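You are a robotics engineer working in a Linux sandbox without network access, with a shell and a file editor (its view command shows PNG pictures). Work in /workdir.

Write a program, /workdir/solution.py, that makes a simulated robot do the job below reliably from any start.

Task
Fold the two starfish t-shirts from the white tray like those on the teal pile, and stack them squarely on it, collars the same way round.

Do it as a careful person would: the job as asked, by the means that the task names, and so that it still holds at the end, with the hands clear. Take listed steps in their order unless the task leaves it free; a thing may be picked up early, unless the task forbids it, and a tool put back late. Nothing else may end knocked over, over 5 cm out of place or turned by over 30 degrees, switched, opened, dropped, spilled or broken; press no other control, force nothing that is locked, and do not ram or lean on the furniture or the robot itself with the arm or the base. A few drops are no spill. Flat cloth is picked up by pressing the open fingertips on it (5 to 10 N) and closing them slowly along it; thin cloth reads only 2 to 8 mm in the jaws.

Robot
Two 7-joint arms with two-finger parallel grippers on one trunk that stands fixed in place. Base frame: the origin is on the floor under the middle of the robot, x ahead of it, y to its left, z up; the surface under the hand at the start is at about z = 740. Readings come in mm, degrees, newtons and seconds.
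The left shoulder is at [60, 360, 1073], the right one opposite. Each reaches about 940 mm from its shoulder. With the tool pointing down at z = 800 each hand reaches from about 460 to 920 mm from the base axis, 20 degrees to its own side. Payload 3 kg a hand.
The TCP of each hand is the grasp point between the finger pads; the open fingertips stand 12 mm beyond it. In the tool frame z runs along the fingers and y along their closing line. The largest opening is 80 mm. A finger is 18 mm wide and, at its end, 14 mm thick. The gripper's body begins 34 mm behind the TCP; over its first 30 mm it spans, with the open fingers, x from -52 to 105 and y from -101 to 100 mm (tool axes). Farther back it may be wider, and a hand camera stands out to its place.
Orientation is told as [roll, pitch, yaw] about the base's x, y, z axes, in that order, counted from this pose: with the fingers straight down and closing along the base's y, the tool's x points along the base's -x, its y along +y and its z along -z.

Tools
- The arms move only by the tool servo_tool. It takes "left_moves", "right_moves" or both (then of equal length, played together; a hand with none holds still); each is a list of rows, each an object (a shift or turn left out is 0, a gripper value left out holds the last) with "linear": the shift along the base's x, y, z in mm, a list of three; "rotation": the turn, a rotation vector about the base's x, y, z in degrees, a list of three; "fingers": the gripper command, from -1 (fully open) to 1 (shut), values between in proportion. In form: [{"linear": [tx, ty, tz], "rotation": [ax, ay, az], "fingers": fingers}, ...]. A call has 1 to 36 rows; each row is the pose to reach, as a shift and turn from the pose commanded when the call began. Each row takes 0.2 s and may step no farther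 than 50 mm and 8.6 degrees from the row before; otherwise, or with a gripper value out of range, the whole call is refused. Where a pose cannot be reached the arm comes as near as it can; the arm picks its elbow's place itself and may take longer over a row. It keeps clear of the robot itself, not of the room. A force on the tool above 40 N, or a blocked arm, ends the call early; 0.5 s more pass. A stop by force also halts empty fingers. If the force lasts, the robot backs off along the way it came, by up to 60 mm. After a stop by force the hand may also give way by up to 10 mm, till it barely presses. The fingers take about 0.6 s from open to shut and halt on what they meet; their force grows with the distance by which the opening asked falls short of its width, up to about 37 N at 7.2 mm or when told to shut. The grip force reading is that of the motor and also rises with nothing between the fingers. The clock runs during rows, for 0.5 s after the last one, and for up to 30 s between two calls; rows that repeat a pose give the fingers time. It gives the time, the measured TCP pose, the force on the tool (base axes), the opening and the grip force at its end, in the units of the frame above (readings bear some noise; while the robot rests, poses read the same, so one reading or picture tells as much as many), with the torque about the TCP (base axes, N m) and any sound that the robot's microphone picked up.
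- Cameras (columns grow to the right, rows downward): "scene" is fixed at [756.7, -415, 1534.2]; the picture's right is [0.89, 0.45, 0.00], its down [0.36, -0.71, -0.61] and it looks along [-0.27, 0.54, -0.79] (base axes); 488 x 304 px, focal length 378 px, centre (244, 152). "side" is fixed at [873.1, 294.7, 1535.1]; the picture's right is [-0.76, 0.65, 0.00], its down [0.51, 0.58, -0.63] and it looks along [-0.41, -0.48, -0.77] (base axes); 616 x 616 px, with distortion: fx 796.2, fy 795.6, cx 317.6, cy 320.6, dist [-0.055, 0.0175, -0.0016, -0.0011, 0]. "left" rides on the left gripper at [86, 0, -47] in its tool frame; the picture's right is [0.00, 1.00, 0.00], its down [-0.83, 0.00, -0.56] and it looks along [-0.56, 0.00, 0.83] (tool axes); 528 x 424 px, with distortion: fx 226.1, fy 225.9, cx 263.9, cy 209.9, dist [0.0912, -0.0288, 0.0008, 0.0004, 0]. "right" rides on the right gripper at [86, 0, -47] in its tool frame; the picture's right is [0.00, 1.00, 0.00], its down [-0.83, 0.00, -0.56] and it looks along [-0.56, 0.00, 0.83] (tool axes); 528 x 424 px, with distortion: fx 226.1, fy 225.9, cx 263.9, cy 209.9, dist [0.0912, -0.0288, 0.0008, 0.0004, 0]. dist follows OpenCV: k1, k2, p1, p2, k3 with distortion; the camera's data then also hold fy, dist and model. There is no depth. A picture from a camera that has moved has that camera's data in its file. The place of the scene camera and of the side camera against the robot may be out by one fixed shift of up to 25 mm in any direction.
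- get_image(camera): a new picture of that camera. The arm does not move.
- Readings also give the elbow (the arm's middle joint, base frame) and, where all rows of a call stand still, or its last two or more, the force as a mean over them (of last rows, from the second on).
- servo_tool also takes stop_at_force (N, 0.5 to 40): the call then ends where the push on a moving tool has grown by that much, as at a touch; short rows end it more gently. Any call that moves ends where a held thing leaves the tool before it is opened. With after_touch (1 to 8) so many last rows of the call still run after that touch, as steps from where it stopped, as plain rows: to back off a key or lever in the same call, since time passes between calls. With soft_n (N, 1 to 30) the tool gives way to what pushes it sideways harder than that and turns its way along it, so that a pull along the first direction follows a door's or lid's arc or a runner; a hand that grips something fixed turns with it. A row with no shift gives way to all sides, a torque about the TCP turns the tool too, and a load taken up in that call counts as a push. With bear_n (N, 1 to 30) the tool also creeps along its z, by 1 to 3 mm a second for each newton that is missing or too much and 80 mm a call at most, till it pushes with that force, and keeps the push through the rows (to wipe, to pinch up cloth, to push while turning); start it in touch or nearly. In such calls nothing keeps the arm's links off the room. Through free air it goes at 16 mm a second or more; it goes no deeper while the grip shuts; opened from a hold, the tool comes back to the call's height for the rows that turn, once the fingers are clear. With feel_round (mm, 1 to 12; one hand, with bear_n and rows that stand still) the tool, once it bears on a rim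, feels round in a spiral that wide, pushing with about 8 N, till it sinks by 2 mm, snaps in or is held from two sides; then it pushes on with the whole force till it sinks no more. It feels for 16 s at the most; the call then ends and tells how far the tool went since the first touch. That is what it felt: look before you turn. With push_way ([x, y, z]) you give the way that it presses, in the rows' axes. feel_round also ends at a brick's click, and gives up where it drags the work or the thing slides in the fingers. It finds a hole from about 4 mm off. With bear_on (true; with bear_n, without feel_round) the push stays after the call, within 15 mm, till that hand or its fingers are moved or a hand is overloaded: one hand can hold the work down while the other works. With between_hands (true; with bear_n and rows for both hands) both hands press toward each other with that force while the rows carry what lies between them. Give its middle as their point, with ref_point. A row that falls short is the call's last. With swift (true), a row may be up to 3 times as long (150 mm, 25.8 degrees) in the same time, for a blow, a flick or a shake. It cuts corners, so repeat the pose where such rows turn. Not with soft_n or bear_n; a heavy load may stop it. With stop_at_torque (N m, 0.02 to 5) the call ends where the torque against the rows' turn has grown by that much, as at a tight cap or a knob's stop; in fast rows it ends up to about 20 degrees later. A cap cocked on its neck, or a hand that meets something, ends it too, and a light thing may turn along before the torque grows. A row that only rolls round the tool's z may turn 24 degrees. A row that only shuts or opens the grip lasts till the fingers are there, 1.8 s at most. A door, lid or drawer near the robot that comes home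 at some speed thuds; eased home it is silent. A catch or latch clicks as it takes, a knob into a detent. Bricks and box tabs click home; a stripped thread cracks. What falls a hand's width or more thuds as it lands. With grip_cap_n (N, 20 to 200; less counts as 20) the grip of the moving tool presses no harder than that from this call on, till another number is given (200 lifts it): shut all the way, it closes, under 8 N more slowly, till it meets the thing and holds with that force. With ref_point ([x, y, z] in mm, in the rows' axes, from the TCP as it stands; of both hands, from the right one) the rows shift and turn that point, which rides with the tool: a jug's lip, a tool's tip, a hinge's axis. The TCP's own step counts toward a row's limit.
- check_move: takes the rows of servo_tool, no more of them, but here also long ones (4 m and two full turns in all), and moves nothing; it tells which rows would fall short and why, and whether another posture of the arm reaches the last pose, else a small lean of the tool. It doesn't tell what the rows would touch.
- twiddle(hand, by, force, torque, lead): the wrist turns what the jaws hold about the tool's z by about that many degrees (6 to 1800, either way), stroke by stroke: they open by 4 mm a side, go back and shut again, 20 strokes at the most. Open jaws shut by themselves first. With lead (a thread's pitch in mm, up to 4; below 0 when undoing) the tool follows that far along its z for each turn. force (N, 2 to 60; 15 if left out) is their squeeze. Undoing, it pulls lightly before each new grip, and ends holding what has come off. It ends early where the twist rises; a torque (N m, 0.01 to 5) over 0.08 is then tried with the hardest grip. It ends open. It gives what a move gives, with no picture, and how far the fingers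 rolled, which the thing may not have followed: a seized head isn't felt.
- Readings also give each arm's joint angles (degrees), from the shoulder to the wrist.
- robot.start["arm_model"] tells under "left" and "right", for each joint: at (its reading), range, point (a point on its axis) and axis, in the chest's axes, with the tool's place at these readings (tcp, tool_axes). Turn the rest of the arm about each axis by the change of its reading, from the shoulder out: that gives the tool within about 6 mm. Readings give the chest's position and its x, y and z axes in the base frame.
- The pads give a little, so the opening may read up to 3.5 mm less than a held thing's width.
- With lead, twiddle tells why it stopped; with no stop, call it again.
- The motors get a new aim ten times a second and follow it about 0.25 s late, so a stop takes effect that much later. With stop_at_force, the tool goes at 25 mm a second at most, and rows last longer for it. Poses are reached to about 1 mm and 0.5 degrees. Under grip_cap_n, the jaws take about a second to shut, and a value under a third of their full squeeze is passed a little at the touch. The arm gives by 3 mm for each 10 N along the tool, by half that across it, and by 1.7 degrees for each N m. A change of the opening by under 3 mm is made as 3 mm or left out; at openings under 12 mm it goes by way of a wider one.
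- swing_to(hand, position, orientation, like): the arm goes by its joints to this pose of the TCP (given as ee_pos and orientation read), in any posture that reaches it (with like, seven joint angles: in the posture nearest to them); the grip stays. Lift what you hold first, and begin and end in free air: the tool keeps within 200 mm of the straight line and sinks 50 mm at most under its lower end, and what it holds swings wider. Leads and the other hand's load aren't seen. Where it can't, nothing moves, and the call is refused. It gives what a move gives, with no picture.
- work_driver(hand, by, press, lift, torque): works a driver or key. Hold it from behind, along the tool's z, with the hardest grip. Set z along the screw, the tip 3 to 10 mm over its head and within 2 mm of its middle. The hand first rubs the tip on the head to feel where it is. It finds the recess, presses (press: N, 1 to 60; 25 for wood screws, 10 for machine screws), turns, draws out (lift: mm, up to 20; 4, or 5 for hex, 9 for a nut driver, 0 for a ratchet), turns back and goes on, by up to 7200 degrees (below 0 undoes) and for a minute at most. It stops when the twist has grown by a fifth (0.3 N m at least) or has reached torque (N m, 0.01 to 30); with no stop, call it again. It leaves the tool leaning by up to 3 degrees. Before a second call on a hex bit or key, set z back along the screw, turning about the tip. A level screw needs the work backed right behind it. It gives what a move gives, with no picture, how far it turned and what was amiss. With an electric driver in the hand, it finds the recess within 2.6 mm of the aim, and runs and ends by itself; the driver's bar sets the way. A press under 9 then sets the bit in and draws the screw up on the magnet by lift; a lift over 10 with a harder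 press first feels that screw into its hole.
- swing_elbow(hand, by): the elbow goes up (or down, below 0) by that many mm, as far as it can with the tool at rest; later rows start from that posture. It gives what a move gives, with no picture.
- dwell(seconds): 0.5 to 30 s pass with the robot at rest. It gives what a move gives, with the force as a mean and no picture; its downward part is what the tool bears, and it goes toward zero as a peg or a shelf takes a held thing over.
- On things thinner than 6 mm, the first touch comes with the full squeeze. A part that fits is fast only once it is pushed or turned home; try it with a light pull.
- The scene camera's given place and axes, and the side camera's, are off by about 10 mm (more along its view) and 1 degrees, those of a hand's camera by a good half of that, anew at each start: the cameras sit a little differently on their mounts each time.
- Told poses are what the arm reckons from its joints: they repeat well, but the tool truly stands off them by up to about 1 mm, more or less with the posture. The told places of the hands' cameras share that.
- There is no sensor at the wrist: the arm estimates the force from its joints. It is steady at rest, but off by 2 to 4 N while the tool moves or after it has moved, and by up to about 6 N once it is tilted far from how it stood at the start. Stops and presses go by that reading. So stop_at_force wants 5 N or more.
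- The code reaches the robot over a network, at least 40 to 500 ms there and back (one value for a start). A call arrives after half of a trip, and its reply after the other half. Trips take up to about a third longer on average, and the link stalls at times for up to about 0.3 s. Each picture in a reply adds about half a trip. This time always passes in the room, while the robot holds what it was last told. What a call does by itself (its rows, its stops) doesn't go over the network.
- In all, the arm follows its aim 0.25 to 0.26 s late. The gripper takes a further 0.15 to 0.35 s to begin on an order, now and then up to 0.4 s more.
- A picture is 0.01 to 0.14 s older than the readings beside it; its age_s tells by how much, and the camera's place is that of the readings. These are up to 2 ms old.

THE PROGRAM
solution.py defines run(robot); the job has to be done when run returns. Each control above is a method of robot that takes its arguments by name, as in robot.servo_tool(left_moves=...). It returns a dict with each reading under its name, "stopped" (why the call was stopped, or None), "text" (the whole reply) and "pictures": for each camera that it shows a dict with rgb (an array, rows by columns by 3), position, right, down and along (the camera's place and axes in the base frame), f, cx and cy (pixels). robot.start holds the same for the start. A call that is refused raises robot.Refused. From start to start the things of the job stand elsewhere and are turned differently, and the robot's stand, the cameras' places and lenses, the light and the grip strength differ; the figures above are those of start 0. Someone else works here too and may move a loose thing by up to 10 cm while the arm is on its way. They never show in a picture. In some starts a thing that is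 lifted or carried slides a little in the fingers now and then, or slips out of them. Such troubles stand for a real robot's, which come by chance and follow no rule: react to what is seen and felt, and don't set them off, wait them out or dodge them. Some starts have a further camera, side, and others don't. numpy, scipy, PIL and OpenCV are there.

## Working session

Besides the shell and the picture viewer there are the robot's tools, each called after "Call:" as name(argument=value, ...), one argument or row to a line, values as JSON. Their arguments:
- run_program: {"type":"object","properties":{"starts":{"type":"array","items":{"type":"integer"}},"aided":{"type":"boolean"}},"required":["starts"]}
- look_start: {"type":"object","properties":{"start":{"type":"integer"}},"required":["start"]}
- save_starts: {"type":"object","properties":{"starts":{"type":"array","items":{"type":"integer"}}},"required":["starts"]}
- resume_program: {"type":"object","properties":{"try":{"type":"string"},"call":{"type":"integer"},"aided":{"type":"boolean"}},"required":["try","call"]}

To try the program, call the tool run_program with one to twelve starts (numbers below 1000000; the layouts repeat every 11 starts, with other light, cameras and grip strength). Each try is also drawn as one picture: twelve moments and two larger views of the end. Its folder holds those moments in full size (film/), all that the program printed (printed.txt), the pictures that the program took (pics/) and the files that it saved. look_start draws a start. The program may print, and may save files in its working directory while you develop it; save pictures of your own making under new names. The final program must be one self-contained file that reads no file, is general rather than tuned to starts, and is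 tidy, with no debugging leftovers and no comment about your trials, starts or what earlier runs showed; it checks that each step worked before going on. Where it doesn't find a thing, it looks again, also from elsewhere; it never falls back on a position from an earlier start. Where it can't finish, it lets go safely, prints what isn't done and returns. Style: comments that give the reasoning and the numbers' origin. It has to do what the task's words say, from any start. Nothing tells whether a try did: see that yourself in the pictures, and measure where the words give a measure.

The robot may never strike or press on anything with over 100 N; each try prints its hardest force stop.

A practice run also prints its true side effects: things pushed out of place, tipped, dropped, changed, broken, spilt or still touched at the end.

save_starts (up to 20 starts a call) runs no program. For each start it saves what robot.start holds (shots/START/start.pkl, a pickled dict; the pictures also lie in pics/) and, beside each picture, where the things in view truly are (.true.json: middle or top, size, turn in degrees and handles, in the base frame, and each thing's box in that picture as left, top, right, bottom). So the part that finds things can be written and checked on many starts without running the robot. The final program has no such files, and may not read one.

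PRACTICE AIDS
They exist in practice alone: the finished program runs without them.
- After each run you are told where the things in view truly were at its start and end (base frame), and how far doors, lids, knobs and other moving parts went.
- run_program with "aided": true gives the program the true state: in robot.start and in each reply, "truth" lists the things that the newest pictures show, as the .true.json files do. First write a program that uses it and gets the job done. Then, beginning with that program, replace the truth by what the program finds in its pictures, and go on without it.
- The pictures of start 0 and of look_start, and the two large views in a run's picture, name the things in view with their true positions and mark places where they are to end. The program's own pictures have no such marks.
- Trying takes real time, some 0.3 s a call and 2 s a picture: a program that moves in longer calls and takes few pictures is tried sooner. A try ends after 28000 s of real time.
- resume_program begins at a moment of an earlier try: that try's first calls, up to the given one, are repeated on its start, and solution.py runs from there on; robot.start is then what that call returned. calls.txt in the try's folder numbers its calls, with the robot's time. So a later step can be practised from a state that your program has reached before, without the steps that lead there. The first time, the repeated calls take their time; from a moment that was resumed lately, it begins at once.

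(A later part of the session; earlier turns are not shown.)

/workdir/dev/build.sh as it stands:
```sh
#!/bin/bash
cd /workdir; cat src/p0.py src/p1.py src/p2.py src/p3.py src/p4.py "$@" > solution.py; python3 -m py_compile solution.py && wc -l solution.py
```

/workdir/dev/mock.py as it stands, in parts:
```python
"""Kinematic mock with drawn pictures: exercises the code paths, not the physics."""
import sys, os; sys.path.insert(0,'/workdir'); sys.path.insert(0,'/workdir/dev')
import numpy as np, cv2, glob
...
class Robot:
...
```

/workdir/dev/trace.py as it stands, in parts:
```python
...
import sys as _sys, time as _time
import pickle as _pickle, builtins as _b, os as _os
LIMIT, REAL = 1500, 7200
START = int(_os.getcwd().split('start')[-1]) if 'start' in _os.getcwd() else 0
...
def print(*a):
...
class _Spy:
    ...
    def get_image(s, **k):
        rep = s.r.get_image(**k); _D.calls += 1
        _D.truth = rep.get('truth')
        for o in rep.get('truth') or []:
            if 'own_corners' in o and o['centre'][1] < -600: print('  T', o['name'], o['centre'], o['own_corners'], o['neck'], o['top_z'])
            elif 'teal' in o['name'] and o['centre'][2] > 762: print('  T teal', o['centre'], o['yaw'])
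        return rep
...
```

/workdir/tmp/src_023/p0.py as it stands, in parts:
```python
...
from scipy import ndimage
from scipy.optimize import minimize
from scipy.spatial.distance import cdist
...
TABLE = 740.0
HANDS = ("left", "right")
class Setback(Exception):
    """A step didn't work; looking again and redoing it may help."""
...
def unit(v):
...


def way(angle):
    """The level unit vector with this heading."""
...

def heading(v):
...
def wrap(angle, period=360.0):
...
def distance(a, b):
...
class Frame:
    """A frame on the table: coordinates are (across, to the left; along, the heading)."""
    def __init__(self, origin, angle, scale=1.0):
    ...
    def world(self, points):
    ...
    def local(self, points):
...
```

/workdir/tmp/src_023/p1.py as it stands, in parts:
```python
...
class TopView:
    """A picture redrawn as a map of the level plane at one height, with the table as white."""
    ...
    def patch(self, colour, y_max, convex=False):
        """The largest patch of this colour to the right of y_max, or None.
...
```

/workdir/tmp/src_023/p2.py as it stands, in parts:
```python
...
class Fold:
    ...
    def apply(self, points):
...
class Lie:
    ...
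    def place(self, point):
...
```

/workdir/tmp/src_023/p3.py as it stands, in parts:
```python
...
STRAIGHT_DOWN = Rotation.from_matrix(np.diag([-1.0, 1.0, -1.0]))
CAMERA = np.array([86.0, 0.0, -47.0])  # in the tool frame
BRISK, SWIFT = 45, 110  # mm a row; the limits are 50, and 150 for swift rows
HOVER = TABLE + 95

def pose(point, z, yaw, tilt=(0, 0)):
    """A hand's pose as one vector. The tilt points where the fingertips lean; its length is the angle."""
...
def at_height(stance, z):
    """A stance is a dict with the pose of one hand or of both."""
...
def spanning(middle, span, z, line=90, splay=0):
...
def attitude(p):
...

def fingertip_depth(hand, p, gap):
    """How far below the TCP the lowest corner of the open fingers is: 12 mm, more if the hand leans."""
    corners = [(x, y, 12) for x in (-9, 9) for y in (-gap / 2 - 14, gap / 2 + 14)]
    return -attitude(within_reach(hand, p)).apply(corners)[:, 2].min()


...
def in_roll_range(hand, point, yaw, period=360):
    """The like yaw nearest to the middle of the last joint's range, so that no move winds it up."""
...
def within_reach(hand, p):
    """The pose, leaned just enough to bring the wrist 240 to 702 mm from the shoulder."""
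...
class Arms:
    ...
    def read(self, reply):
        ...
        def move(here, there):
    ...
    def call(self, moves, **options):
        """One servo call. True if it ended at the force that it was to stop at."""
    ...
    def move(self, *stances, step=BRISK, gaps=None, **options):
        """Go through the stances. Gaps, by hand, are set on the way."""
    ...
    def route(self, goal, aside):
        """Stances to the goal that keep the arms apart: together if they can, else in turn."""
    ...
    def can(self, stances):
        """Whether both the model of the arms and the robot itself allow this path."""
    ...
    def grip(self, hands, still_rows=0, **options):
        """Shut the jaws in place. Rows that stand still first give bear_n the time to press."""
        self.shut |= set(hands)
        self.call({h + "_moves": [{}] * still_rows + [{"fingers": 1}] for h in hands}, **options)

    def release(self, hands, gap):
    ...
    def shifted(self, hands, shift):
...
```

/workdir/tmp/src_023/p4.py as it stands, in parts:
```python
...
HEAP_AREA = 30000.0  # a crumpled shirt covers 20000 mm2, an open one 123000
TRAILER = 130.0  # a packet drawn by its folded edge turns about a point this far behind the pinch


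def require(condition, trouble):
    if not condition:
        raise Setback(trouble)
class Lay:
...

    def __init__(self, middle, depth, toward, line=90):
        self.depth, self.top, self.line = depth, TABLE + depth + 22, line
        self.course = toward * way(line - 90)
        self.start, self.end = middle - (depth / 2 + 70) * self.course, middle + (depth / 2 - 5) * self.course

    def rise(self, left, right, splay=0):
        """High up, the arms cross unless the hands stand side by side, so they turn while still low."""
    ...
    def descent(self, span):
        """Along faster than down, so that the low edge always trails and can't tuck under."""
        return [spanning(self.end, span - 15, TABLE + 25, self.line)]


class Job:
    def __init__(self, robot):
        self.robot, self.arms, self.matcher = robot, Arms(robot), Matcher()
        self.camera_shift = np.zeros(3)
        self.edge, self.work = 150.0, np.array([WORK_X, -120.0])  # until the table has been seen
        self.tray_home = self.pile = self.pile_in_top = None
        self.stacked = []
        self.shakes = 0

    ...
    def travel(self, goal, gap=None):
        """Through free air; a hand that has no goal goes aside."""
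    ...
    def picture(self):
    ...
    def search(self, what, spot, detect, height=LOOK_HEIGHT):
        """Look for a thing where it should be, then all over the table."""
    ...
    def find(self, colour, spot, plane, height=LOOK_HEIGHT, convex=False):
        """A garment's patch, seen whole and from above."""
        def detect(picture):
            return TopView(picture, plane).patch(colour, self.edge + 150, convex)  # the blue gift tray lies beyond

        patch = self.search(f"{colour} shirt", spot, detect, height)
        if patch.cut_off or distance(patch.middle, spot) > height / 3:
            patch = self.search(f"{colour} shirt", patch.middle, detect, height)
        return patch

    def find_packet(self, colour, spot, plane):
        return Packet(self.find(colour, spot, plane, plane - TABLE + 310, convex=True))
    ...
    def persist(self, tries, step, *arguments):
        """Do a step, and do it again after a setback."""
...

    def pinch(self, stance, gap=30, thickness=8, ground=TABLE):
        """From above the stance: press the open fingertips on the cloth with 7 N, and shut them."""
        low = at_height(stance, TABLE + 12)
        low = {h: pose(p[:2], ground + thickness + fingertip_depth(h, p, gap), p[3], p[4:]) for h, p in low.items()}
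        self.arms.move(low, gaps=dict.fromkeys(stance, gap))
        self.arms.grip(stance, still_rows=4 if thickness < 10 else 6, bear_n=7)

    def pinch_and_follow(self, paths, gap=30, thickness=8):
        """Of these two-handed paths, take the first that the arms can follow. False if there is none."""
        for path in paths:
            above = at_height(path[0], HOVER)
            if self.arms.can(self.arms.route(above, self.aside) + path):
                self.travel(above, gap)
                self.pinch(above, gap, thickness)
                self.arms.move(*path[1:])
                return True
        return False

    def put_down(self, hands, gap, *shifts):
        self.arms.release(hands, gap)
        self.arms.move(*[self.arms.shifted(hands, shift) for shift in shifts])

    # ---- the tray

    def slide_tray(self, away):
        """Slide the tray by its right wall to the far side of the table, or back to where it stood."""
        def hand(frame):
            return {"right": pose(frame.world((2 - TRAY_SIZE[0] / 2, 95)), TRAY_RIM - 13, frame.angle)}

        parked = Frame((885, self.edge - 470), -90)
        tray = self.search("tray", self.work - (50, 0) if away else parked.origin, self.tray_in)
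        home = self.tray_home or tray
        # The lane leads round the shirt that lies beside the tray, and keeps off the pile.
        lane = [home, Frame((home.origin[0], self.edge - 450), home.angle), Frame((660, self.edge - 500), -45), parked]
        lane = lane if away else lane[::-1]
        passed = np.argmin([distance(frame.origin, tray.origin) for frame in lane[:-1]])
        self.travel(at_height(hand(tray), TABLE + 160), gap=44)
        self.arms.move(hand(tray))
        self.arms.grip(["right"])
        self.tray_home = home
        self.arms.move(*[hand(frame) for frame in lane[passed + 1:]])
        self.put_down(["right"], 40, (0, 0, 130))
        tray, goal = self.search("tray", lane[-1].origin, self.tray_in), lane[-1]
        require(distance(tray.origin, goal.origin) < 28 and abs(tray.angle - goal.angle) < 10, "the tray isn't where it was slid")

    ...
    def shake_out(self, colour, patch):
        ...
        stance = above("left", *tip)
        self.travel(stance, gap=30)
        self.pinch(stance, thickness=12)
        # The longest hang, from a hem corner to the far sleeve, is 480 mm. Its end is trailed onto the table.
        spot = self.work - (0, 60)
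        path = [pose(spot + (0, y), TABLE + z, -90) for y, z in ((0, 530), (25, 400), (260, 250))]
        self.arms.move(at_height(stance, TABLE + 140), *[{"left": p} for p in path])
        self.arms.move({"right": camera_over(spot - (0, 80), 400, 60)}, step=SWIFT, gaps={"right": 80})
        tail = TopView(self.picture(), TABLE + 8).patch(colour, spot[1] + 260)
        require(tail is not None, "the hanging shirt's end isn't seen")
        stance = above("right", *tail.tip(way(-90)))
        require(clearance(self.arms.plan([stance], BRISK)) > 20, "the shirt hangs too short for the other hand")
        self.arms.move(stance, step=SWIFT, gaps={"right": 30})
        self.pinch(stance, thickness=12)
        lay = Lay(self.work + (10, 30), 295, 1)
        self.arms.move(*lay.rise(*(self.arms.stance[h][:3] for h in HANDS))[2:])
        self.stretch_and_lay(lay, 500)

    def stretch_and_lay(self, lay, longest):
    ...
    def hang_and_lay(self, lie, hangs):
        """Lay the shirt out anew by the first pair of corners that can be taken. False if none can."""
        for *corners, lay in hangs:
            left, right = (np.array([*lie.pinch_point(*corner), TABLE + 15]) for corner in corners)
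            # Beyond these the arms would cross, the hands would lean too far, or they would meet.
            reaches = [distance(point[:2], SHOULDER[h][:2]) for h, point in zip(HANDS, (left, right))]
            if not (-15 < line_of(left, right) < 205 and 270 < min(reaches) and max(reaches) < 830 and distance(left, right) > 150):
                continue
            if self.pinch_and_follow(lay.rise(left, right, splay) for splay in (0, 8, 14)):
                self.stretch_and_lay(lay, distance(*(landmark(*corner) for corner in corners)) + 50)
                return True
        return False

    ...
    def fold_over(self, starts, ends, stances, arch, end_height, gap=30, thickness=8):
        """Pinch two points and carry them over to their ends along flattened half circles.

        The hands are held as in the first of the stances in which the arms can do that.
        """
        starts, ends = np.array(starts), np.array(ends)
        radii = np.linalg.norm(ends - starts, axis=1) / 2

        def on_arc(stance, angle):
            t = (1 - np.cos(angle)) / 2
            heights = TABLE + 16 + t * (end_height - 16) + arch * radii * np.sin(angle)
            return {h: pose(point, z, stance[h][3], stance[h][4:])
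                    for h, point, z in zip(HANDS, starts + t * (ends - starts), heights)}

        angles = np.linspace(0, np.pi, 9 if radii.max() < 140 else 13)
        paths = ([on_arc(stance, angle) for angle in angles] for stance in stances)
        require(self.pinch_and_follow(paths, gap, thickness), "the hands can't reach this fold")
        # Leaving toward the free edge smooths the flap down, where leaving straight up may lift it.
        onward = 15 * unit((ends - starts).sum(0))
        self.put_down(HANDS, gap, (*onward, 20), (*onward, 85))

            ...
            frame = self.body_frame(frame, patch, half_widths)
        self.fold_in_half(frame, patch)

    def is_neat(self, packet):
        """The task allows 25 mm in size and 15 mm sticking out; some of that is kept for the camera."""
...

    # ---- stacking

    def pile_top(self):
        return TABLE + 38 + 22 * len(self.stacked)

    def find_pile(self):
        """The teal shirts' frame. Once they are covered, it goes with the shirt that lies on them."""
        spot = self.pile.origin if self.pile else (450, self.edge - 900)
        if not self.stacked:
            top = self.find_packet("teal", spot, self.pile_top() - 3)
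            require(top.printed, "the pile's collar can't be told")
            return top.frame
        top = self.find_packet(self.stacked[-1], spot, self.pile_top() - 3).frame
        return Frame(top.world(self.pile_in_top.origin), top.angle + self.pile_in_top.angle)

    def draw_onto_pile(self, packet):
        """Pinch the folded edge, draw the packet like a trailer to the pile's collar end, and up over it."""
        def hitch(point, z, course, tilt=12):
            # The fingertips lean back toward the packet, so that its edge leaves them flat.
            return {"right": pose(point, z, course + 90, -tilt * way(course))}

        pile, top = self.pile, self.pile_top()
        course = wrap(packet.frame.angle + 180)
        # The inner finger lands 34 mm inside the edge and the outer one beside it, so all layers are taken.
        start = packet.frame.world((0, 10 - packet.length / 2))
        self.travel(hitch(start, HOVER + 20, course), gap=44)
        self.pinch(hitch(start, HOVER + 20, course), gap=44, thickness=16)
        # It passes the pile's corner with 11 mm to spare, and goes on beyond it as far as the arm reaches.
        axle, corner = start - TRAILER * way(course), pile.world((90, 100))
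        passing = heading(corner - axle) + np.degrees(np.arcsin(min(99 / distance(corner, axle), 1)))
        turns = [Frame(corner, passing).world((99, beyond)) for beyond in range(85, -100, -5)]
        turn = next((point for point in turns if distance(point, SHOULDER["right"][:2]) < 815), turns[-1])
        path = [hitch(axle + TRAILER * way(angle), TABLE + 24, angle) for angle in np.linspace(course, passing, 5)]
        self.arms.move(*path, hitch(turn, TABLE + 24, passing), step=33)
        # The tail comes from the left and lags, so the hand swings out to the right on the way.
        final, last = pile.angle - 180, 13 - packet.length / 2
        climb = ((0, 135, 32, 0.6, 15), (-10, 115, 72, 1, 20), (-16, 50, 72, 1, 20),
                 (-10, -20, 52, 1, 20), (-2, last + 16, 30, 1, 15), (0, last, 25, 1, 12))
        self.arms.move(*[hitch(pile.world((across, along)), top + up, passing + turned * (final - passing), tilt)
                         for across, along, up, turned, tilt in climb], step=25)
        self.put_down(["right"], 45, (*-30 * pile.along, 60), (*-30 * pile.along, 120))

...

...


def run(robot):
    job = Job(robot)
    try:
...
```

```bash
cd /workdir; python3 - <<'E'
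import re
p=open('src/p3.py').read()
p=p.replace('''def fingertip_depth(hand, p, gap):
    """How far below the TCP the lowest corner of the open fingers is: 12 mm, more if the hand leans."""
    corners = [(x, y, 12) for x in (-9, 9) for y in (-gap / 2 - 14, gap / 2 + 14)]
    return -attitude(within_reach(hand, p)).apply(corners)[:, 2].min()
''','''def fingertips(gap):
    """Their corners, in the tool frame."""
    return [(x, y, 12) for x in (-9, 9) for y in (-gap / 2 - 14, gap / 2 + 14)]


def depth_of(corners, hand, p):
    """How far below the TCP the lowest of these corners of the hand is."""
    return -attitude(within_reach(hand, p)).apply(corners)[:, 2].min()
''')
p=p.replace('''CAMERA = np.array([86.0, 0.0, -47.0])  # in the tool frame
''','''CAMERA = np.array([86.0, 0.0, -47.0])  # in the tool frame
HEEL = [(-52, -100, -34), (-52, 100, -34)]  # the corners of the gripper's body on the side without the camera
''')
p=p.replace('''        """Shut the jaws in place. Rows that stand still first give bear_n the time to press."""
        self.shut |= set(hands)
        self.call({h + "_moves": [{}] * still_rows + [{"fingers": 1}] for h in hands}, **options)
''','''        """Shut the jaws in place, and tell whether all have a firm hold: both panels read 2 mm or more.

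        Rows that stand still first give bear_n the time to press.
        """
        self.call({h + "_moves": [{}] * still_rows + [{"fingers": 1}] for h in hands}, **options)
        self.shut |= {h for h in hands if self.reply[h + "_finger_gap"] > 1.6}
        return self.shut >= set(hands)
''')
open('src/p3.py','w').write(p)

p=open('src/p4.py').read()
p=p.replace('''TRAILER = 130.0  # a packet drawn by its folded edge turns about a point this far behind the pinch
''','''TRAILER = 130.0  # a packet drawn by its folded edge turns about a point this far behind the pinch
PILE_AT_HAND = Frame((450, -360), 0)  # the left hand reaches over all of it here
PILE_ASIDE = Frame((450, -670), 0)  # clear of an open shirt and of the hand at its sleeve
TURNING_POINT = np.array([560.0, -145.0])  # leaves a packet beside the pile at hand, and on the grey table
''')
p=p.replace('''    def __init__(self, middle, depth, toward, line=90):
        self.depth, self.top, self.line = depth, TABLE + depth + 22, line
''','''    def __init__(self, middle, depth, toward, line=90, strokes=((0, 25),)):
        self.depth, self.top, self.line, self.strokes = depth, TABLE + depth + 22, line, strokes
''')
p=p.replace('''        return [spanning(self.end, span - 15, TABLE + 25, self.line)]
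''','''        return [spanning(self.end + beyond * self.course, span - 15, TABLE + z, self.line) for beyond, z in self.strokes]
''')
p=p.replace('''        self.tray_home = self.pile = self.pile_in_top = None
        self.stacked = []
''','''        self.tray_home = self.pile_home = self.pile = self.pile_in_top = None
        self.cloth = None  # the patch last seen
        self.spots, self.folded, self.stacked = {}, set(), []
''')
p=p.replace('''            patch = self.search(f"{colour} shirt", patch.middle, detect, height)
        return patch
''','''            patch = self.search(f"{colour} shirt", patch.middle, detect, height)
        self.cloth, self.spots[colour] = patch, patch.middle
        return patch
''')
a=p.index('    def pinch(self'); b=p.index('    def put_down')
p=p[:a]+'''    def pinch(self, stance, gap=30, thickness=8, ground=TABLE):
        """From above the stance: press the open fingertips on the cloth, and shut them.

        A hand that gets no hold tries again, farther in, wider and harder.
        """
        for extra, force in ((0, 7), (6, 9), (11, 10)):
            low = {}
            for hand, p in at_height(stance, ground + 12).items():
                point = p[:2] + extra * unit(self.cloth.middle - p[:2])
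                low[hand] = pose(point, ground + thickness + depth_of(fingertips(gap + extra), hand, p), p[3], p[4:])
            self.arms.move(low, gaps=dict.fromkeys(stance, gap + extra))
            if self.arms.grip(stance, still_rows=4 if thickness < 10 else 6, bear_n=force):
                return
            stance = {hand: p for hand, p in stance.items() if hand not in self.arms.shut}
            self.arms.move(self.arms.shifted(stance, (0, 0, 20)))
            self.arms.release(stance, gap)
        raise Setback("the fingers get no hold on the cloth")

    def pinch_for(self, paths, gap=30, thickness=8, ground=TABLE):
        """Pinch where the first two-handed path that the arms can follow begins. Gives the rest of it, or None."""
        for path in paths:
            above = at_height(path[0], HOVER + ground - TABLE)
            if self.arms.can(self.arms.route(above, self.aside) + path):
                self.travel(above, gap)
                self.pinch(above, gap, thickness, ground)
                return path[1:]
        return None

'''+p[b:]
p=p.replace('''        self.arms.grip(["right"])
        self.tray_home = home''','''        require(self.arms.grip(["right"]), "the tray's wall isn't between the fingers")
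        self.tray_home = home''')
p=p.replace('''            try:
                self.arms.grip(["right"])
                break
            except Setback:
                self.arms.release(["right"], 40)
''','''            if self.arms.grip(["right"]):
                break
            self.arms.release(["right"], 40)
''')
p=p.replace('''        tail = TopView(self.picture(), TABLE + 8).patch(colour, spot[1] + 260)
''','''        self.cloth = tail = TopView(self.picture(), TABLE + 8).patch(colour, spot[1] + 260)
''')
p=p.replace("self.stretch_and_lay(lay, 500)","self.stretch_and_lay(lay, 430)  # the distance of the farthest two pinches")
p=p.replace('''            if self.pinch_and_follow(lay.rise(left, right, splay) for splay in (0, 8, 14)):
''','''            path = self.pinch_for(lay.rise(left, right, splay) for splay in (0, 8, 14))
            if path:
                self.arms.move(*path)
''')
p=p.replace('''        paths = ([on_arc(stance, angle) for angle in angles] for stance in stances)
        require(self.pinch_and_follow(paths, gap, thickness), "the hands can't reach this fold")
''','''        path = self.pinch_for(([on_arc(stance, angle) for angle in angles] for stance in stances), gap, thickness)
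        require(path, "the hands can't reach this fold")
        self.arms.move(*path)
''')
a=p.index('    # ---- stacking'); b=p.index('def run(robot)')
p=p[:a]+'''    # ---- stacking

    def pile_top(self):
        return TABLE + 40 + 22 * len(self.stacked)

    def find_pile(self):
        """The teal shirts' frame. Once they are covered, it goes with the shirt that lies on them."""
        spot = self.pile.origin if self.pile else (450, self.edge - 900)
        if self.stacked:
            top = self.find_packet(self.stacked[-1], spot, self.pile_top() - 5).frame
            self.pile = Frame(top.world(self.pile_in_top.origin), top.angle + self.pile_in_top.angle)
        else:
            top = self.find_packet("teal", spot, self.pile_top() - 5)
            require(top.printed, "the pile's collar can't be told")
            self.pile = top.frame
        self.pile_home = self.pile_home or self.pile
        return self.pile

    def slide_pile(self, goal):
        """Push the pile by its side to this frame. Two fingertips set wide apart steer it along a gentle curve."""
        def hand(frame, short=0):
            # Shirts on the pile stand higher than the fingers are long, so then the hand leans away, camera up.
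            push = side * frame.left
            lean, yaw, under_heel = (45, heading(-push), TABLE) if self.stacked else (0, heading(push), self.pile_top())
            point = frame.origin - (90 + 9 + lean / 8 + short) * push
            p = pose(point, TABLE + 18, in_roll_range("right", point, yaw), lean * push)
            p[2] = 3 + max(TABLE + depth_of(fingertips(80), "right", p), under_heel + depth_of(HEEL, "right", p))
            return {"right": p}

        pile = self.find_pile()
        side, length = np.sign(goal.origin[1] - pile.origin[1]), distance(goal.origin, pile.origin)
        if length < 30:
            return
        curve = CubicHermiteSpline((0, side * length)[::int(side)], *(
            [getattr(frame, name) for frame in (pile, goal)][::int(side)] for name in ("origin", "left")))
        lane = [Frame(curve(s), heading(curve(s, 1)) - 90) for s in np.linspace(0, side * length, 13)]
        self.travel(at_height(hand(pile, 18), TABLE + 190), gap=80)
        self.arms.move(hand(pile, 18))
        self.pile = goal
        self.arms.move(*[hand(frame) for frame in lane], step=25)
        self.arms.move(hand(goal, 25), at_height(hand(goal, 25), TABLE + 190))
        pile = self.find_pile()
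        require(distance(pile.origin, goal.origin) < 25 and abs(wrap(pile.angle - goal.angle)) < 10, "the pile isn't where it was pushed")

    def turn_round(self, packet):
        """Pinch the folded edge and draw the packet like a trailer: ahead, then round till the collar points away."""
        def hitch(axle, course, z=TABLE + 24):
            # The fingertips lean back toward the packet, so that its edge leaves them flat.
            return {"right": pose(axle + TRAILER * way(course), z, course + 90, -12 * way(course))}

        course = wrap(packet.frame.angle + 180)
        # The inner finger lands 34 mm inside the edge and the outer one beside it, so all layers are taken.
        axle = packet.frame.world((0, 10 + TRAILER - packet.length / 2))
        self.travel(hitch(axle, course, HOVER + 20), gap=44)
        self.pinch(hitch(axle, course), gap=44, thickness=16)
        ahead = heading(TURNING_POINT - axle)
        # The last 20 degrees are beyond the wrist, and are left to the two-handed carry.
        self.arms.move(hitch(axle, course), hitch(axle, ahead),
                       *[hitch(TURNING_POINT, angle) for angle in np.linspace(ahead, -160, 13)], step=30)
        self.put_down(["right"], 45, (*30 * way(-160), 60), (*30 * way(-160), 120))

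    def lay_on_pile(self, packet):
        """Hang the packet by the corners of its folded edge, and trail it onto the pile from the collar end."""
        def path(splay):
            fold, top = 10 - packet.length / 2, self.pile_top()
            places = ((packet.frame, fold, TABLE + 16), (packet.frame, fold + 20, TABLE + 90), (packet.frame, fold + 120, top + 205),
                      (self.pile, 112, top + 205), (self.pile, -84, top + 25))
            return [spanning(frame.world((0, along)), 132, z, frame.angle + 90, splay) for frame, along, z in places]

        carry = self.pinch_for(map(path, (14, 17, 20)), gap=44, thickness=16)
        require(carry, "the hands can't carry the shirt to the pile")
        self.arms.move(*carry[:-1], step=35)  # the pause after this lets it stop swinging
        self.arms.move(carry[-1], step=30)
        self.put_down(HANDS, 40, (*-20 * self.pile.along, 30), (*-20 * self.pile.along, 100))

    def neat_packet(self, colour, spot, plane=TABLE + 16):
        packet = self.find_packet(colour, spot, plane)
        if not self.is_neat(packet):
            self.folded.discard(colour)
            raise Setback(f"the {colour} shirt isn't folded neatly")
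        return packet

    def fold_and_stack(self, colour):
        if colour not in self.folded:
            if self.pile and self.pile.origin[1] > PILE_ASIDE.origin[1] + 50:
                self.slide_pile(PILE_ASIDE)
            self.fold(colour, self.spots.get(colour, self.work + (300, -80)))
            self.folded.add(colour)
            self.spots[colour] = self.work - (75, 0)
        packet = self.neat_packet(colour, self.spots[colour])
        if abs(packet.frame.angle) > 45:
            self.turn_round(packet)
            packet = self.neat_packet(colour, TURNING_POINT - (40, 15))
        self.slide_pile(PILE_AT_HAND)
        self.lay_on_pile(self.neat_packet(colour, packet.frame.origin))
        packet = self.find_packet(colour, self.pile.origin, self.pile_top() + 17)
        self.pile_in_top = Frame(packet.frame.local(self.pile.origin), self.pile.angle - packet.frame.angle)
        self.stacked.append(colour)

    def do(self):
        self.persist(3, self.survey)
        self.persist(3, self.slide_tray, True)
        for colour in ("blue", "orange"):  # the one on the table first: it is in the way of the other
            self.persist(5, self.fold_and_stack, colour)
        self.persist(3, self.slide_pile, self.pile_home)
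        self.persist(3, self.slide_tray, False)
        self.travel({})


'''+p[b:]
open('src/p4.py','w').write(p)
p=open('src/p0.py').read()
p=p.replace("from scipy.optimize","from scipy.interpolate import CubicHermiteSpline\nfrom scipy.optimize")
open('src/p0.py','w').write(p)
E
cat > dev/w6.py <<'E'
REAL = 3000
Job.is_neat = lambda self, p: True
def side_shots(self, c, name, z=TABLE + 170):
    self.travel({'right': pose(c + (0, -190), z, 90, (0, 8))}, gap=80)
    cv2.imwrite(name + '.png', self.picture()['rgb'][..., ::-1])
def _do(self):
    L = open('/workdir/runs/023_start%d/log.txt' % START).read()
    import re
    m = re.findall(r'shift \[(.*?)\] edge (\S+) work \[(.*?)\]', L)[4]
    self.camera_shift, self.edge, self.work = np.array(m[0].split(), float), float(m[1]), np.array(m[2].split(), float)
    print(m)
    self.folded.add('blue'); self.spots['blue'] = self.work - (75, 0)
    self.fold_and_stack('blue')
    side_shots(self, self.pile.origin, 'side0')
    self.slide_pile(PILE_ASIDE)
    self.slide_pile(PILE_AT_HAND)
    self.slide_pile(self.pile_home)
Job.do = _do
E
sed -i "s/if 'own_corners' in o and o\['centre'\]\[1\] < -600:/if 'own_corners' in o and o['centre'][2] > 785:/; s/elif 'teal' in o\['name'\] and o\['centre'\]\[2\] > 762:/elif 'teal' in o['name']:/" dev/trace.py
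dev/build.sh dev/trace.py dev/w6.py; grep TRAY runs/023_start44/log.txt
cat > tmp/dry.py <<'E'
import sys,os; sys.path.insert(0,'/workdir'); sys.path.insert(0,'/workdir/dev')
src=open('/workdir/dev/mock.py').read(); exec(src[:src.index('import pickle')])
if os.path.exists('log.txt'): os.remove('log.txt')
class P: pass
def pk(o,a): p=P(); p.frame=S.Frame(o,a); p.length=188; return p
for home in [(405,-977,5),(443,-951,-33),(451,-729,23),(436,-957,9)]:
    j=S.Job(S._Spy(Robot())); j.edge=0; j.work=np.array([510.,-215]); j.pile=S.Frame(home[:2],home[2]); h=j.pile
    j.find_pile=lambda: j.pile; j.cloth=P(); j.cloth.middle=np.zeros(2)
    j.turn_round(pk((430,-220),180)); j.slide_pile(S.PILE_AT_HAND); j.lay_on_pile(pk((520,-160),20)); j.stacked=['b']
    j.slide_pile(S.PILE_ASIDE); j.slide_pile(S.PILE_AT_HAND); j.lay_on_pile(pk((520,-160),20)); j.slide_pile(h); S.print('=====')
E
python3 tmp/dry.py; cut -c1-170 tmp/mock/log.txt | head -90
```

```text
1282 solution.py
  TRAY (array([ 448., -198.]), np.float64(-11.5), np.float64(1.014)) shift [0. 0. 0.] edge 41.0 work [ 510. -204.]
  TRAY (array([ 455., -188.]), np.float64(-11.6), np.float64(1.015)) shift [0. 0. 0.] edge 41.0 work [ 510. -204.]
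  TRAY (array([ 448., -198.]), np.float64(-11.5), np.float64(1.015)) shift [0. 0. 0.] edge 41.0 work [ 510. -204.]
  TRAY (array([ 449., -192.]), np.float64(-11.6), np.float64(1.001)) shift [0. 0. 0.] edge 41.0 work [ 510. -204.]
  TRAY (array([ 451., -192.]), np.float64(-11.5), np.float64(1.002)) shift [0. 0. 0.] edge 41.0 work [ 510. -204.]
  TRAY (array([ 450., -192.]), np.float64(-11.6), np.float64(0.999)) shift [-5.6 -0.7 -6.8] edge 43.0 work [ 510. -202.]
  TRAY (array([ 885., -429.]), np.float64(-90.0), np.float64(1.005)) shift [-5.6 -0.7 -6.8] edge 43.0 work [ 510. -202.]
  1 <module>/turn_round          n= 5 t=  1.7 dt=1.7 real=0 |l [410, 115, 975] F=[0, 0, 0] g=80.0 |r [514, -220, 855] F=[0, 0, 0] g=44.0
  2 _pi/pinch                    n= 2 t=  2.8 dt=1.1 real=0 |r [514, -220, 775] F=[0, 0, 0] g=44.0
  3 _pi/pinch                    n= 7 t=  4.9 dt=2.1 real=0 |r [514, -220, 775] F=[0, 0, 0] g=3
  4 <module>/turn_round          n=35 t= 12.6 dt=7.7 real=0 |r [438, -190, 764] F=[0, 0, 0] g=3
  5 turn_round/put_down          n= 1 t= 13.5 dt=0.9 real=0 |r [438, -190, 764] F=[0, 0, 0] g=45.0
  6 turn_round/put_down          n= 4 t= 15.0 dt=1.5 real=0 |r [410, -200, 884] F=[0, 0, 0] g=45.0
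  7 <module>/slide_pile          n=10 t= 17.7 dt=2.7 real=0 |l [410, 115, 975] F=[0, 0, 0] g=80.0 |r [415, -1094, 930] F=[0, 0, 0] g=80.0
  8 <module>/slide_pile          n= 4 t= 19.2 dt=1.5 real=0 |r [415, -1094, 766] F=[0, 0, 0] g=80.0
  9 <module>/slide_pile          n=36 t= 27.1 dt=7.9 real=0 |r [448, -476, 755] F=[0, 0, 0] g=80.0
 10 <module>/slide_pile          n= 1 t= 28.0 dt=0.9 real=0 |r [450, -459, 755] F=[0, 0, 0] g=80.0
 11 <module>/slide_pile          n= 5 t= 29.7 dt=1.7 real=0 |r [450, -484, 930] F=[0, 0, 0] g=80.0
  CAN True 46 
 13 lay_on_pile/pinch_for        n= 3 t= 31.0 dt=1.3 real=0 |l [418, -127, 835] F=[0, 0, 0] g=44.0 |r [464, -251, 835] F=[0, 0, 0] g=44.0
 14 _pi/pinch                    n= 2 t= 32.1 dt=1.1 real=0 |l [418, -127, 770] F=[0, 0, 0] g=44.0 |r [464, -251, 770] F=[0, 0, 0] g=44.0
 15 _pi/pinch                    n= 7 t= 34.2 dt=2.1 real=0 |l [418, -127, 770] F=[0, 0, 0] g=3 |r [464, -251, 770] F=[0, 0, 0] g=3
 16 <module>/lay_on_pile         n=15 t= 37.9 dt=3.7 real=0 |l [562, -294, 985] F=[0, 0, 0] g=3 |r [562, -426, 985] F=[0, 0, 0] g=3
 17 <module>/lay_on_pile         n= 9 t= 40.4 dt=2.5 real=0 |l [366, -294, 805] F=[0, 0, 0] g=3 |r [366, -426, 805] F=[0, 0, 0] g=3
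     >> ['CLEAR 46 TILT 0']
 18 lay_on_pile/put_down         n= 1 t= 41.3 dt=0.9 real=0 |l [366, -294, 805] F=[0, 0, 0] g=40.0 |r [366, -426, 805] F=[0, 0, 0] g=40.0
     >> ['CLEAR 46 TILT 0']
 19 lay_on_pile/put_down         n= 3 t= 42.6 dt=1.3 real=0 |l [346, -294, 905] F=[0, 0, 0] g=40.0 |r [346, -426, 905] F=[0, 0, 0] g=40.0
     >> ['CLEAR 47 TILT 0']
 20 <module>/slide_pile          n= 4 t= 44.1 dt=1.5 real=0 |l [410, 115, 975] F=[0, 0, 0] g=40.0 |r [450, -237, 930] F=[0, 0, 0] g=80.0
 21 <module>/slide_pile          n= 4 t= 45.6 dt=1.5 real=0 |r [450, -237, 758] F=[0, 0, 0] g=80.0
     >> ['CLEAR 54 TILT 45']
 22 <module>/slide_pile          n=25 t= 51.3 dt=5.7 real=0 |r [450, -565, 758] F=[0, 0, 0] g=80.0
     >> ['CLEAR 119 TILT 45']
 23 <module>/slide_pile          n= 5 t= 53.0 dt=1.7 real=0 |r [450, -540, 930] F=[0, 0, 0] g=80.0
     >> ['CLEAR 319 TILT 45']
 24 <module>/slide_pile          n=11 t= 55.9 dt=2.9 real=0 |l [410, 115, 975] F=[0, 0, 0] g=40.0 |r [450, -793, 930] F=[0, 0, 0] g=80.0
 25 <module>/slide_pile          n= 4 t= 57.4 dt=1.5 real=0 |r [450, -793, 758] F=[0, 0, 0] g=80.0
     >> ['CLEAR 402 TILT 45']
 26 <module>/slide_pile          n=25 t= 63.1 dt=5.7 real=0 |r [450, -465, 758] F=[0, 0, 0] g=80.0
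     >> ['CLEAR 402 TILT 45']
 27 <module>/slide_pile          n= 5 t= 64.8 dt=1.7 real=0 |r [450, -490, 930] F=[0, 0, 0] g=80.0
     >> ['CLEAR 402 TILT 45']
  CAN True 47 
 29 lay_on_pile/pinch_for        n=11 t= 67.7 dt=2.9 real=0 |l [418, -127, 835] F=[0, 0, 0] g=44.0 |r [464, -251, 835] F=[0, 0, 0] g=44.0
 30 _pi/pinch                    n= 2 t= 68.8 dt=1.1 real=0 |l [418, -127, 770] F=[0, 0, 0] g=44.0 |r [464, -251, 770] F=[0, 0, 0] g=44.0
 31 _pi/pinch                    n= 7 t= 70.9 dt=2.1 real=0 |l [418, -127, 770] F=[0, 0, 0] g=3 |r [464, -251, 770] F=[0, 0, 0] g=3
 32 <module>/lay_on_pile         n=15 t= 74.6 dt=3.7 real=0 |l [562, -294, 1007] F=[0, 0, 0] g=3 |r [562, -426, 1007] F=[0, 0, 0] g=3
 33 <module>/lay_on_pile         n= 9 t= 77.1 dt=2.5 real=0 |l [366, -294, 827] F=[0, 0, 0] g=3 |r [366, -426, 827] F=[0, 0, 0] g=3
     >> ['CLEAR 47 TILT 0']
 34 lay_on_pile/put_down         n= 1 t= 78.0 dt=0.9 real=0 |l [366, -294, 827] F=[0, 0, 0] g=40.0 |r [366, -426, 827] F=[0, 0, 0] g=40.0
     >> ['CLEAR 47 TILT 0']
 35 lay_on_pile/put_down         n= 3 t= 79.3 dt=1.3 real=0 |l [346, -294, 927] F=[0, 0, 0] g=40.0 |r [346, -426, 927] F=[0, 0, 0] g=40.0
     >> ['CLEAR 48 TILT 0']
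 36 <module>/slide_pile          n= 4 t= 80.8 dt=1.5 real=0 |l [410, 115, 975] F=[0, 0, 0] g=40.0 |r [450, -237, 930] F=[0, 0, 0] g=80.0
 37 <module>/slide_pile          n= 4 t= 82.3 dt=1.5 real=0 |r [450, -237, 758] F=[0, 0, 0] g=80.0
     >> ['CLEAR 54 TILT 45']
 38 <module>/slide_pile          n=36 t= 90.2 dt=7.9 real=0 |r [397, -856, 758] F=[0, 0, 0] g=80.0
     >> ['CLEAR 119 TILT 45']
 39 <module>/slide_pile          n= 1 t= 91.1 dt=0.9 real=0 |r [396, -873, 758] F=[0, 0, 0] g=80.0
     >> ['CLEAR 402 TILT 45']
 40 <module>/slide_pile          n= 5 t= 92.8 dt=1.7 real=0 |r [394, -848, 930] F=[0, 0, 0] g=80.0
     >> ['CLEAR 402 TILT 45']
=====
 41 <module>/turn_round          n= 5 t=  1.7 dt=1.7 real=0 |l [410, 115, 975] F=[0, 0, 0] g=80.0 |r [514, -220, 855] F=[0, 0, 0] g=44.0
 42 _pi/pinch                    n= 2 t=  2.8 dt=1.1 real=0 |r [514, -220, 775] F=[0, 0, 0] g=44.0
 43 _pi/pinch                    n= 7 t=  4.9 dt=2.1 real=0 |r [514, -220, 775] F=[0, 0, 0] g=3
 44 <module>/turn_round          n=35 t= 12.6 dt=7.7 real=0 |r [438, -190, 764] F=[0, 0, 0] g=3
 45 turn_round/put_down          n= 1 t= 13.5 dt=0.9 real=0 |r [438, -190, 764] F=[0, 0, 0] g=45.0
 46 turn_round/put_down          n= 4 t= 15.0 dt=1.5 real=0 |r [410, -200, 884] F=[0, 0, 0] g=45.0
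 47 <module>/slide_pile          n= 8 t= 17.3 dt=2.3 real=0 |l [410, 115, 975] F=[0, 0, 0] g=80.0 |r [379, -1049, 930] F=[0, 0, 0] g=80.0
 48 <module>/slide_pile          n= 4 t= 18.8 dt=1.5 real=0 |r [379, -1049, 755] F=[0, 0, 0] g=80.0
 49 <module>/slide_pile          n=34 t= 26.3 dt=7.5 real=0 |r [450, -459, 755] F=[0, 0, 0] g=80.0
 50 <module>/slide_pile          n= 5 t= 28.0 dt=1.7 real=0 |r [450, -484, 930] F=[0, 0, 0] g=80.0
  CAN True 46 
 52 lay_on_pile/pinch_for        n= 3 t= 29.3 dt=1.3 real=0 |l [418, -127, 835] F=[0, 0, 0] g=44.0 |r [464, -251, 835] F=[0, 0, 0] g=44.0
 53 _pi/pinch                    n= 2 t= 30.4 dt=1.1 real=0 |l [418, -127, 770] F=[0, 0, 0] g=44.0 |r [464, -251, 770] F=[0, 0, 0] g=44.0
 54 _pi/pinch                    n= 7 t= 32.5 dt=2.1 real=0 |l [418, -127, 770] F=[0, 0, 0] g=3 |r [464, -251, 770] F=[0, 0, 0] g=3
 55 <module>/lay_on_pile         n=15 t= 36.2 dt=3.7 real=0 |l [562, -294, 985] F=[0, 0, 0] g=3 |r [562, -426, 985] F=[0, 0, 0] g=3
 56 <module>/lay_on_pile         n= 9 t= 38.7 dt=2.5 real=0 |l [366, -294, 805] F=[0, 0, 0] g=3 |r [366, -426, 805] F=[0, 0, 0] g=3
     >> ['CLEAR 46 TILT 0']
 57 lay_on_pile/put_down         n= 1 t= 39.6 dt=0.9 real=0 |l [366, -294, 805] F=[0, 0, 0] g=40.0 |r [366, -426, 805] F=[0, 0, 0] g=40.0
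     >> ['CLEAR 46 TILT 0']
 58 lay_on_pile/put_down         n= 3 t= 40.9 dt=1.3 real=0 |l [346, -294, 905] F=[0, 0, 0] g=40.0 |r [346, -426, 905] F=[0, 0, 0] g=40.0
     >> ['CLEAR 47 TILT 0']
 59 <module>/slide_pile          n= 4 t= 42.4 dt=1.5 real=0 |l [410, 115, 975] F=[0, 0, 0] g=40.0 |r [450, -237, 930] F=[0, 0, 0] g=80.0
 60 <module>/slide_pile          n= 4 t= 43.9 dt=1.5 real=0 |r [450, -237, 758] F=[0, 0, 0] g=80.0
     >> ['CLEAR 54 TILT 45']
 61 <module>/slide_pile          n=25 t= 49.6 dt=5.7 real=0 |r [450, -565, 758] F=[0, 0, 0] g=80.0
     >> ['CLEAR 119 TILT 45']
 62 <module>/slide_pile          n= 5 t= 51.3 dt=1.7 real=0 |r [450, -540, 930] F=[0, 0, 0] g=80.0
     >> ['CLEAR 319 TILT 45']
 63 <module>/slide_pile          n=11 t= 54.2 dt=2.9 real=0 |l [410, 115, 975] F=[0, 0, 0] g=40.0 |r [450, -793, 930] F=[0, 0, 0] g=80.0
 64 <module>/slide_pile          n= 4 t= 55.7 dt=1.5 real=0 |r [450, -793, 758] F=[0, 0, 0] g=80.0
     >> ['CLEAR 402 TILT 45']
 65 <module>/slide_pile          n=25 t= 61.4 dt=5.7 real=0 |r [450, -465, 758] F=[0, 0, 0] g=80.0
     >> ['CLEAR 402 TILT 45']
```

```bash
cd /workdir; sed -i 's/PILE_AT_HAND = Frame((450, -360), 0)/PILE_AT_HAND = Frame((450, -372), 0)/; s/np.array(\[560.0, -145.0\])/np.array([560.0, -140.0])/' src/p4.py; sed -i 's/L)\[4\]/L)[5]/' dev/w6.py; dev/build.sh dev/trace.py dev/w6.py
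```

```text
1282 solution.py
```

Call:
resume_program(
  try="023_start44",
  call=99,
  aided=true,
)

```text
start 44: the program ran to its end; ended at 250 s after 13 calls; force stops 0; side effects: none; picture: runs/024_start44/film.png
truly, at the start (base frame, mm): orange t-shirt middle [366.0, -182.0, 780.0], its own corners (two of the hem, then the upper outer ends) [[451.0, -178.0, 751.0], [374.0, -150.0, 746.0], [308.0, -102.0, 747.0], [383.0, -265.0, 751.0]], the middle of its top edge [281.0, -203.0, 755.0], 19% lying open; blue t-shirt middle [805.0, -101.0, 770.0], its own corners (two of the hem, then the upper outer ends) [[844.0, -67.0, 742.0], [849.0, -128.0, 741.0], [840.0, -174.0, 741.0], [767.0, -81.0, 741.0]], the middle of its top edge [834.0, -152.0, 768.0], 20% lying open; t-shirt tray middle [452.0, -193.0, 762.0], turned -102.0 degrees; blue gift tray middle [608.0, 340.0, 755.0], turned -90.0 degrees
truly, at the end (base frame, mm): orange t-shirt middle [876.0, -340.0, 776.0], its own corners (two of the hem, then the upper outer ends) [[901.0, -428.0, 750.0], [914.0, -345.0, 746.0], [942.0, -262.0, 748.0], [800.0, -379.0, 750.0]], the middle of its top edge [839.0, -264.0, 754.0], 19% lying open; blue t-shirt middle [503.0, -164.0, 753.0], its own corners (two of the hem, then the upper outer ends) [[557.0, -118.0, 751.0], [583.0, -162.0, 749.0], [515.0, -142.0, 759.0], [515.0, -171.0, 752.0]], the middle of its top edge [554.0, -136.0, 765.0], 26% lying open; folded teal t-shirt middle [480.0, -884.0, 770.0], turned -74.0 degrees; folded teal t-shirt middle [481.0, -878.0, 750.0], turned -75.0 degrees; blue gift tray middle [608.0, 340.0, 755.0], turned -90.0 degrees
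end 250.1 944
```

```bash
cd /workdir; ls runs/024_start44; cat runs/024_start44/log.txt | cut -c1-260 | tail -50; cat runs/024_start44/printed.txt | tail -30
```

```text
calls.txt
film
film.png
log.txt
pics
printed.txt
solution.py
v001.pkl
v001.png
v002.pkl
v002.png
('-5.6 -0.7 -6.8', '43.0', ' 510. -202.')
  1 find_packet/find             n= 5 t=222.8 dt=2.7 real=6 |l [410, 126, 975] F=[1, 0, 0] g=38.0 |r [498, -202, 991] F=[0, -3, -2] g=80.0
  VIEW 1 blue area=30 at [ 428. -205.] cut=False open=0.25 top=795.0
  PACKET at [ 424. -206.] ang=-179.4 178x177 fill=0.950 over=1 printed=True
  3 fold_and_stack/turn_round    n= 5 t=226.0 dt=3.2 real=3 |l [410, 130, 975] F=[1, 0, 1] g=38.0 |r [503, -206, 855] F=[0, -1, 0] g=44.0
  4 _pi/pinch                    n= 2 t=227.1 dt=1.1 real=2 |r [503, -206, 775] F=[0, -1, 1] g=44.0
  5 _pi/pinch                    n= 7 t=230.3 dt=3.2 real=20 |r [499, -205, 758] F=[1, 0, 8] g=3.5
  6 fold_and_stack/turn_round    n=35 t=238.1 dt=7.8 real=53 |r [437, -185, 761] F=[0, -3, 1] g=3.4
  7 turn_round/put_down          n= 1 t=239.9 dt=1.8 real=10 |r [437, -185, 761] F=[0, -1, 0] g=45.3
  8 turn_round/put_down          n= 4 t=241.7 dt=1.8 real=6 |r [409, -195, 881] F=[-1, 0, 0] g=45.3
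  9 find_packet/find             n= 4 t=243.7 dt=2.0 real=2 |l [410, 128, 975] F=[2, 0, 0] g=38.0 |r [582, -155, 990] F=[-2, -3, -2] g=80.0
  VIEW 2 blue area=31 at [ 504. -164.] cut=False open=0.26 top=793.0
  PACKET at [ 505. -162.] ang=20.8 176x181 fill=0.958 over=-0 printed=True
 11 find_packet/find             n= 7 t=247.3 dt=3.6 real=4 |l [410, 128, 975] F=[0, 1, 0] g=38.0 |r [522, -773, 1007] F=[0, -3, -1] g=80.0
     >> ['right hand out of reach, approached as far as the arm can: row 7 (row 7: joint 1 at its end (1 is at the shoulder); short by 85.0 mm and 0.0 degrees)']
 12 run/let_go                   n= 1 t=249.2 dt=1.9 real=2 |l [410, 128, 975] F=[0, 1, 0] g=41.0 |r [522, -773, 1007] F=[0, -3, -1] g=40.0
 13 run/let_go                   n= 1 t=250.1 dt=0.9 real=1 |l [410, 128, 975] F=[0, 1, 0] g=41.0 |r [522, -773, 1007] F=[0, -3, -1] g=40.0
Not done: a hand fell short of its aim
end 250.1 944
```

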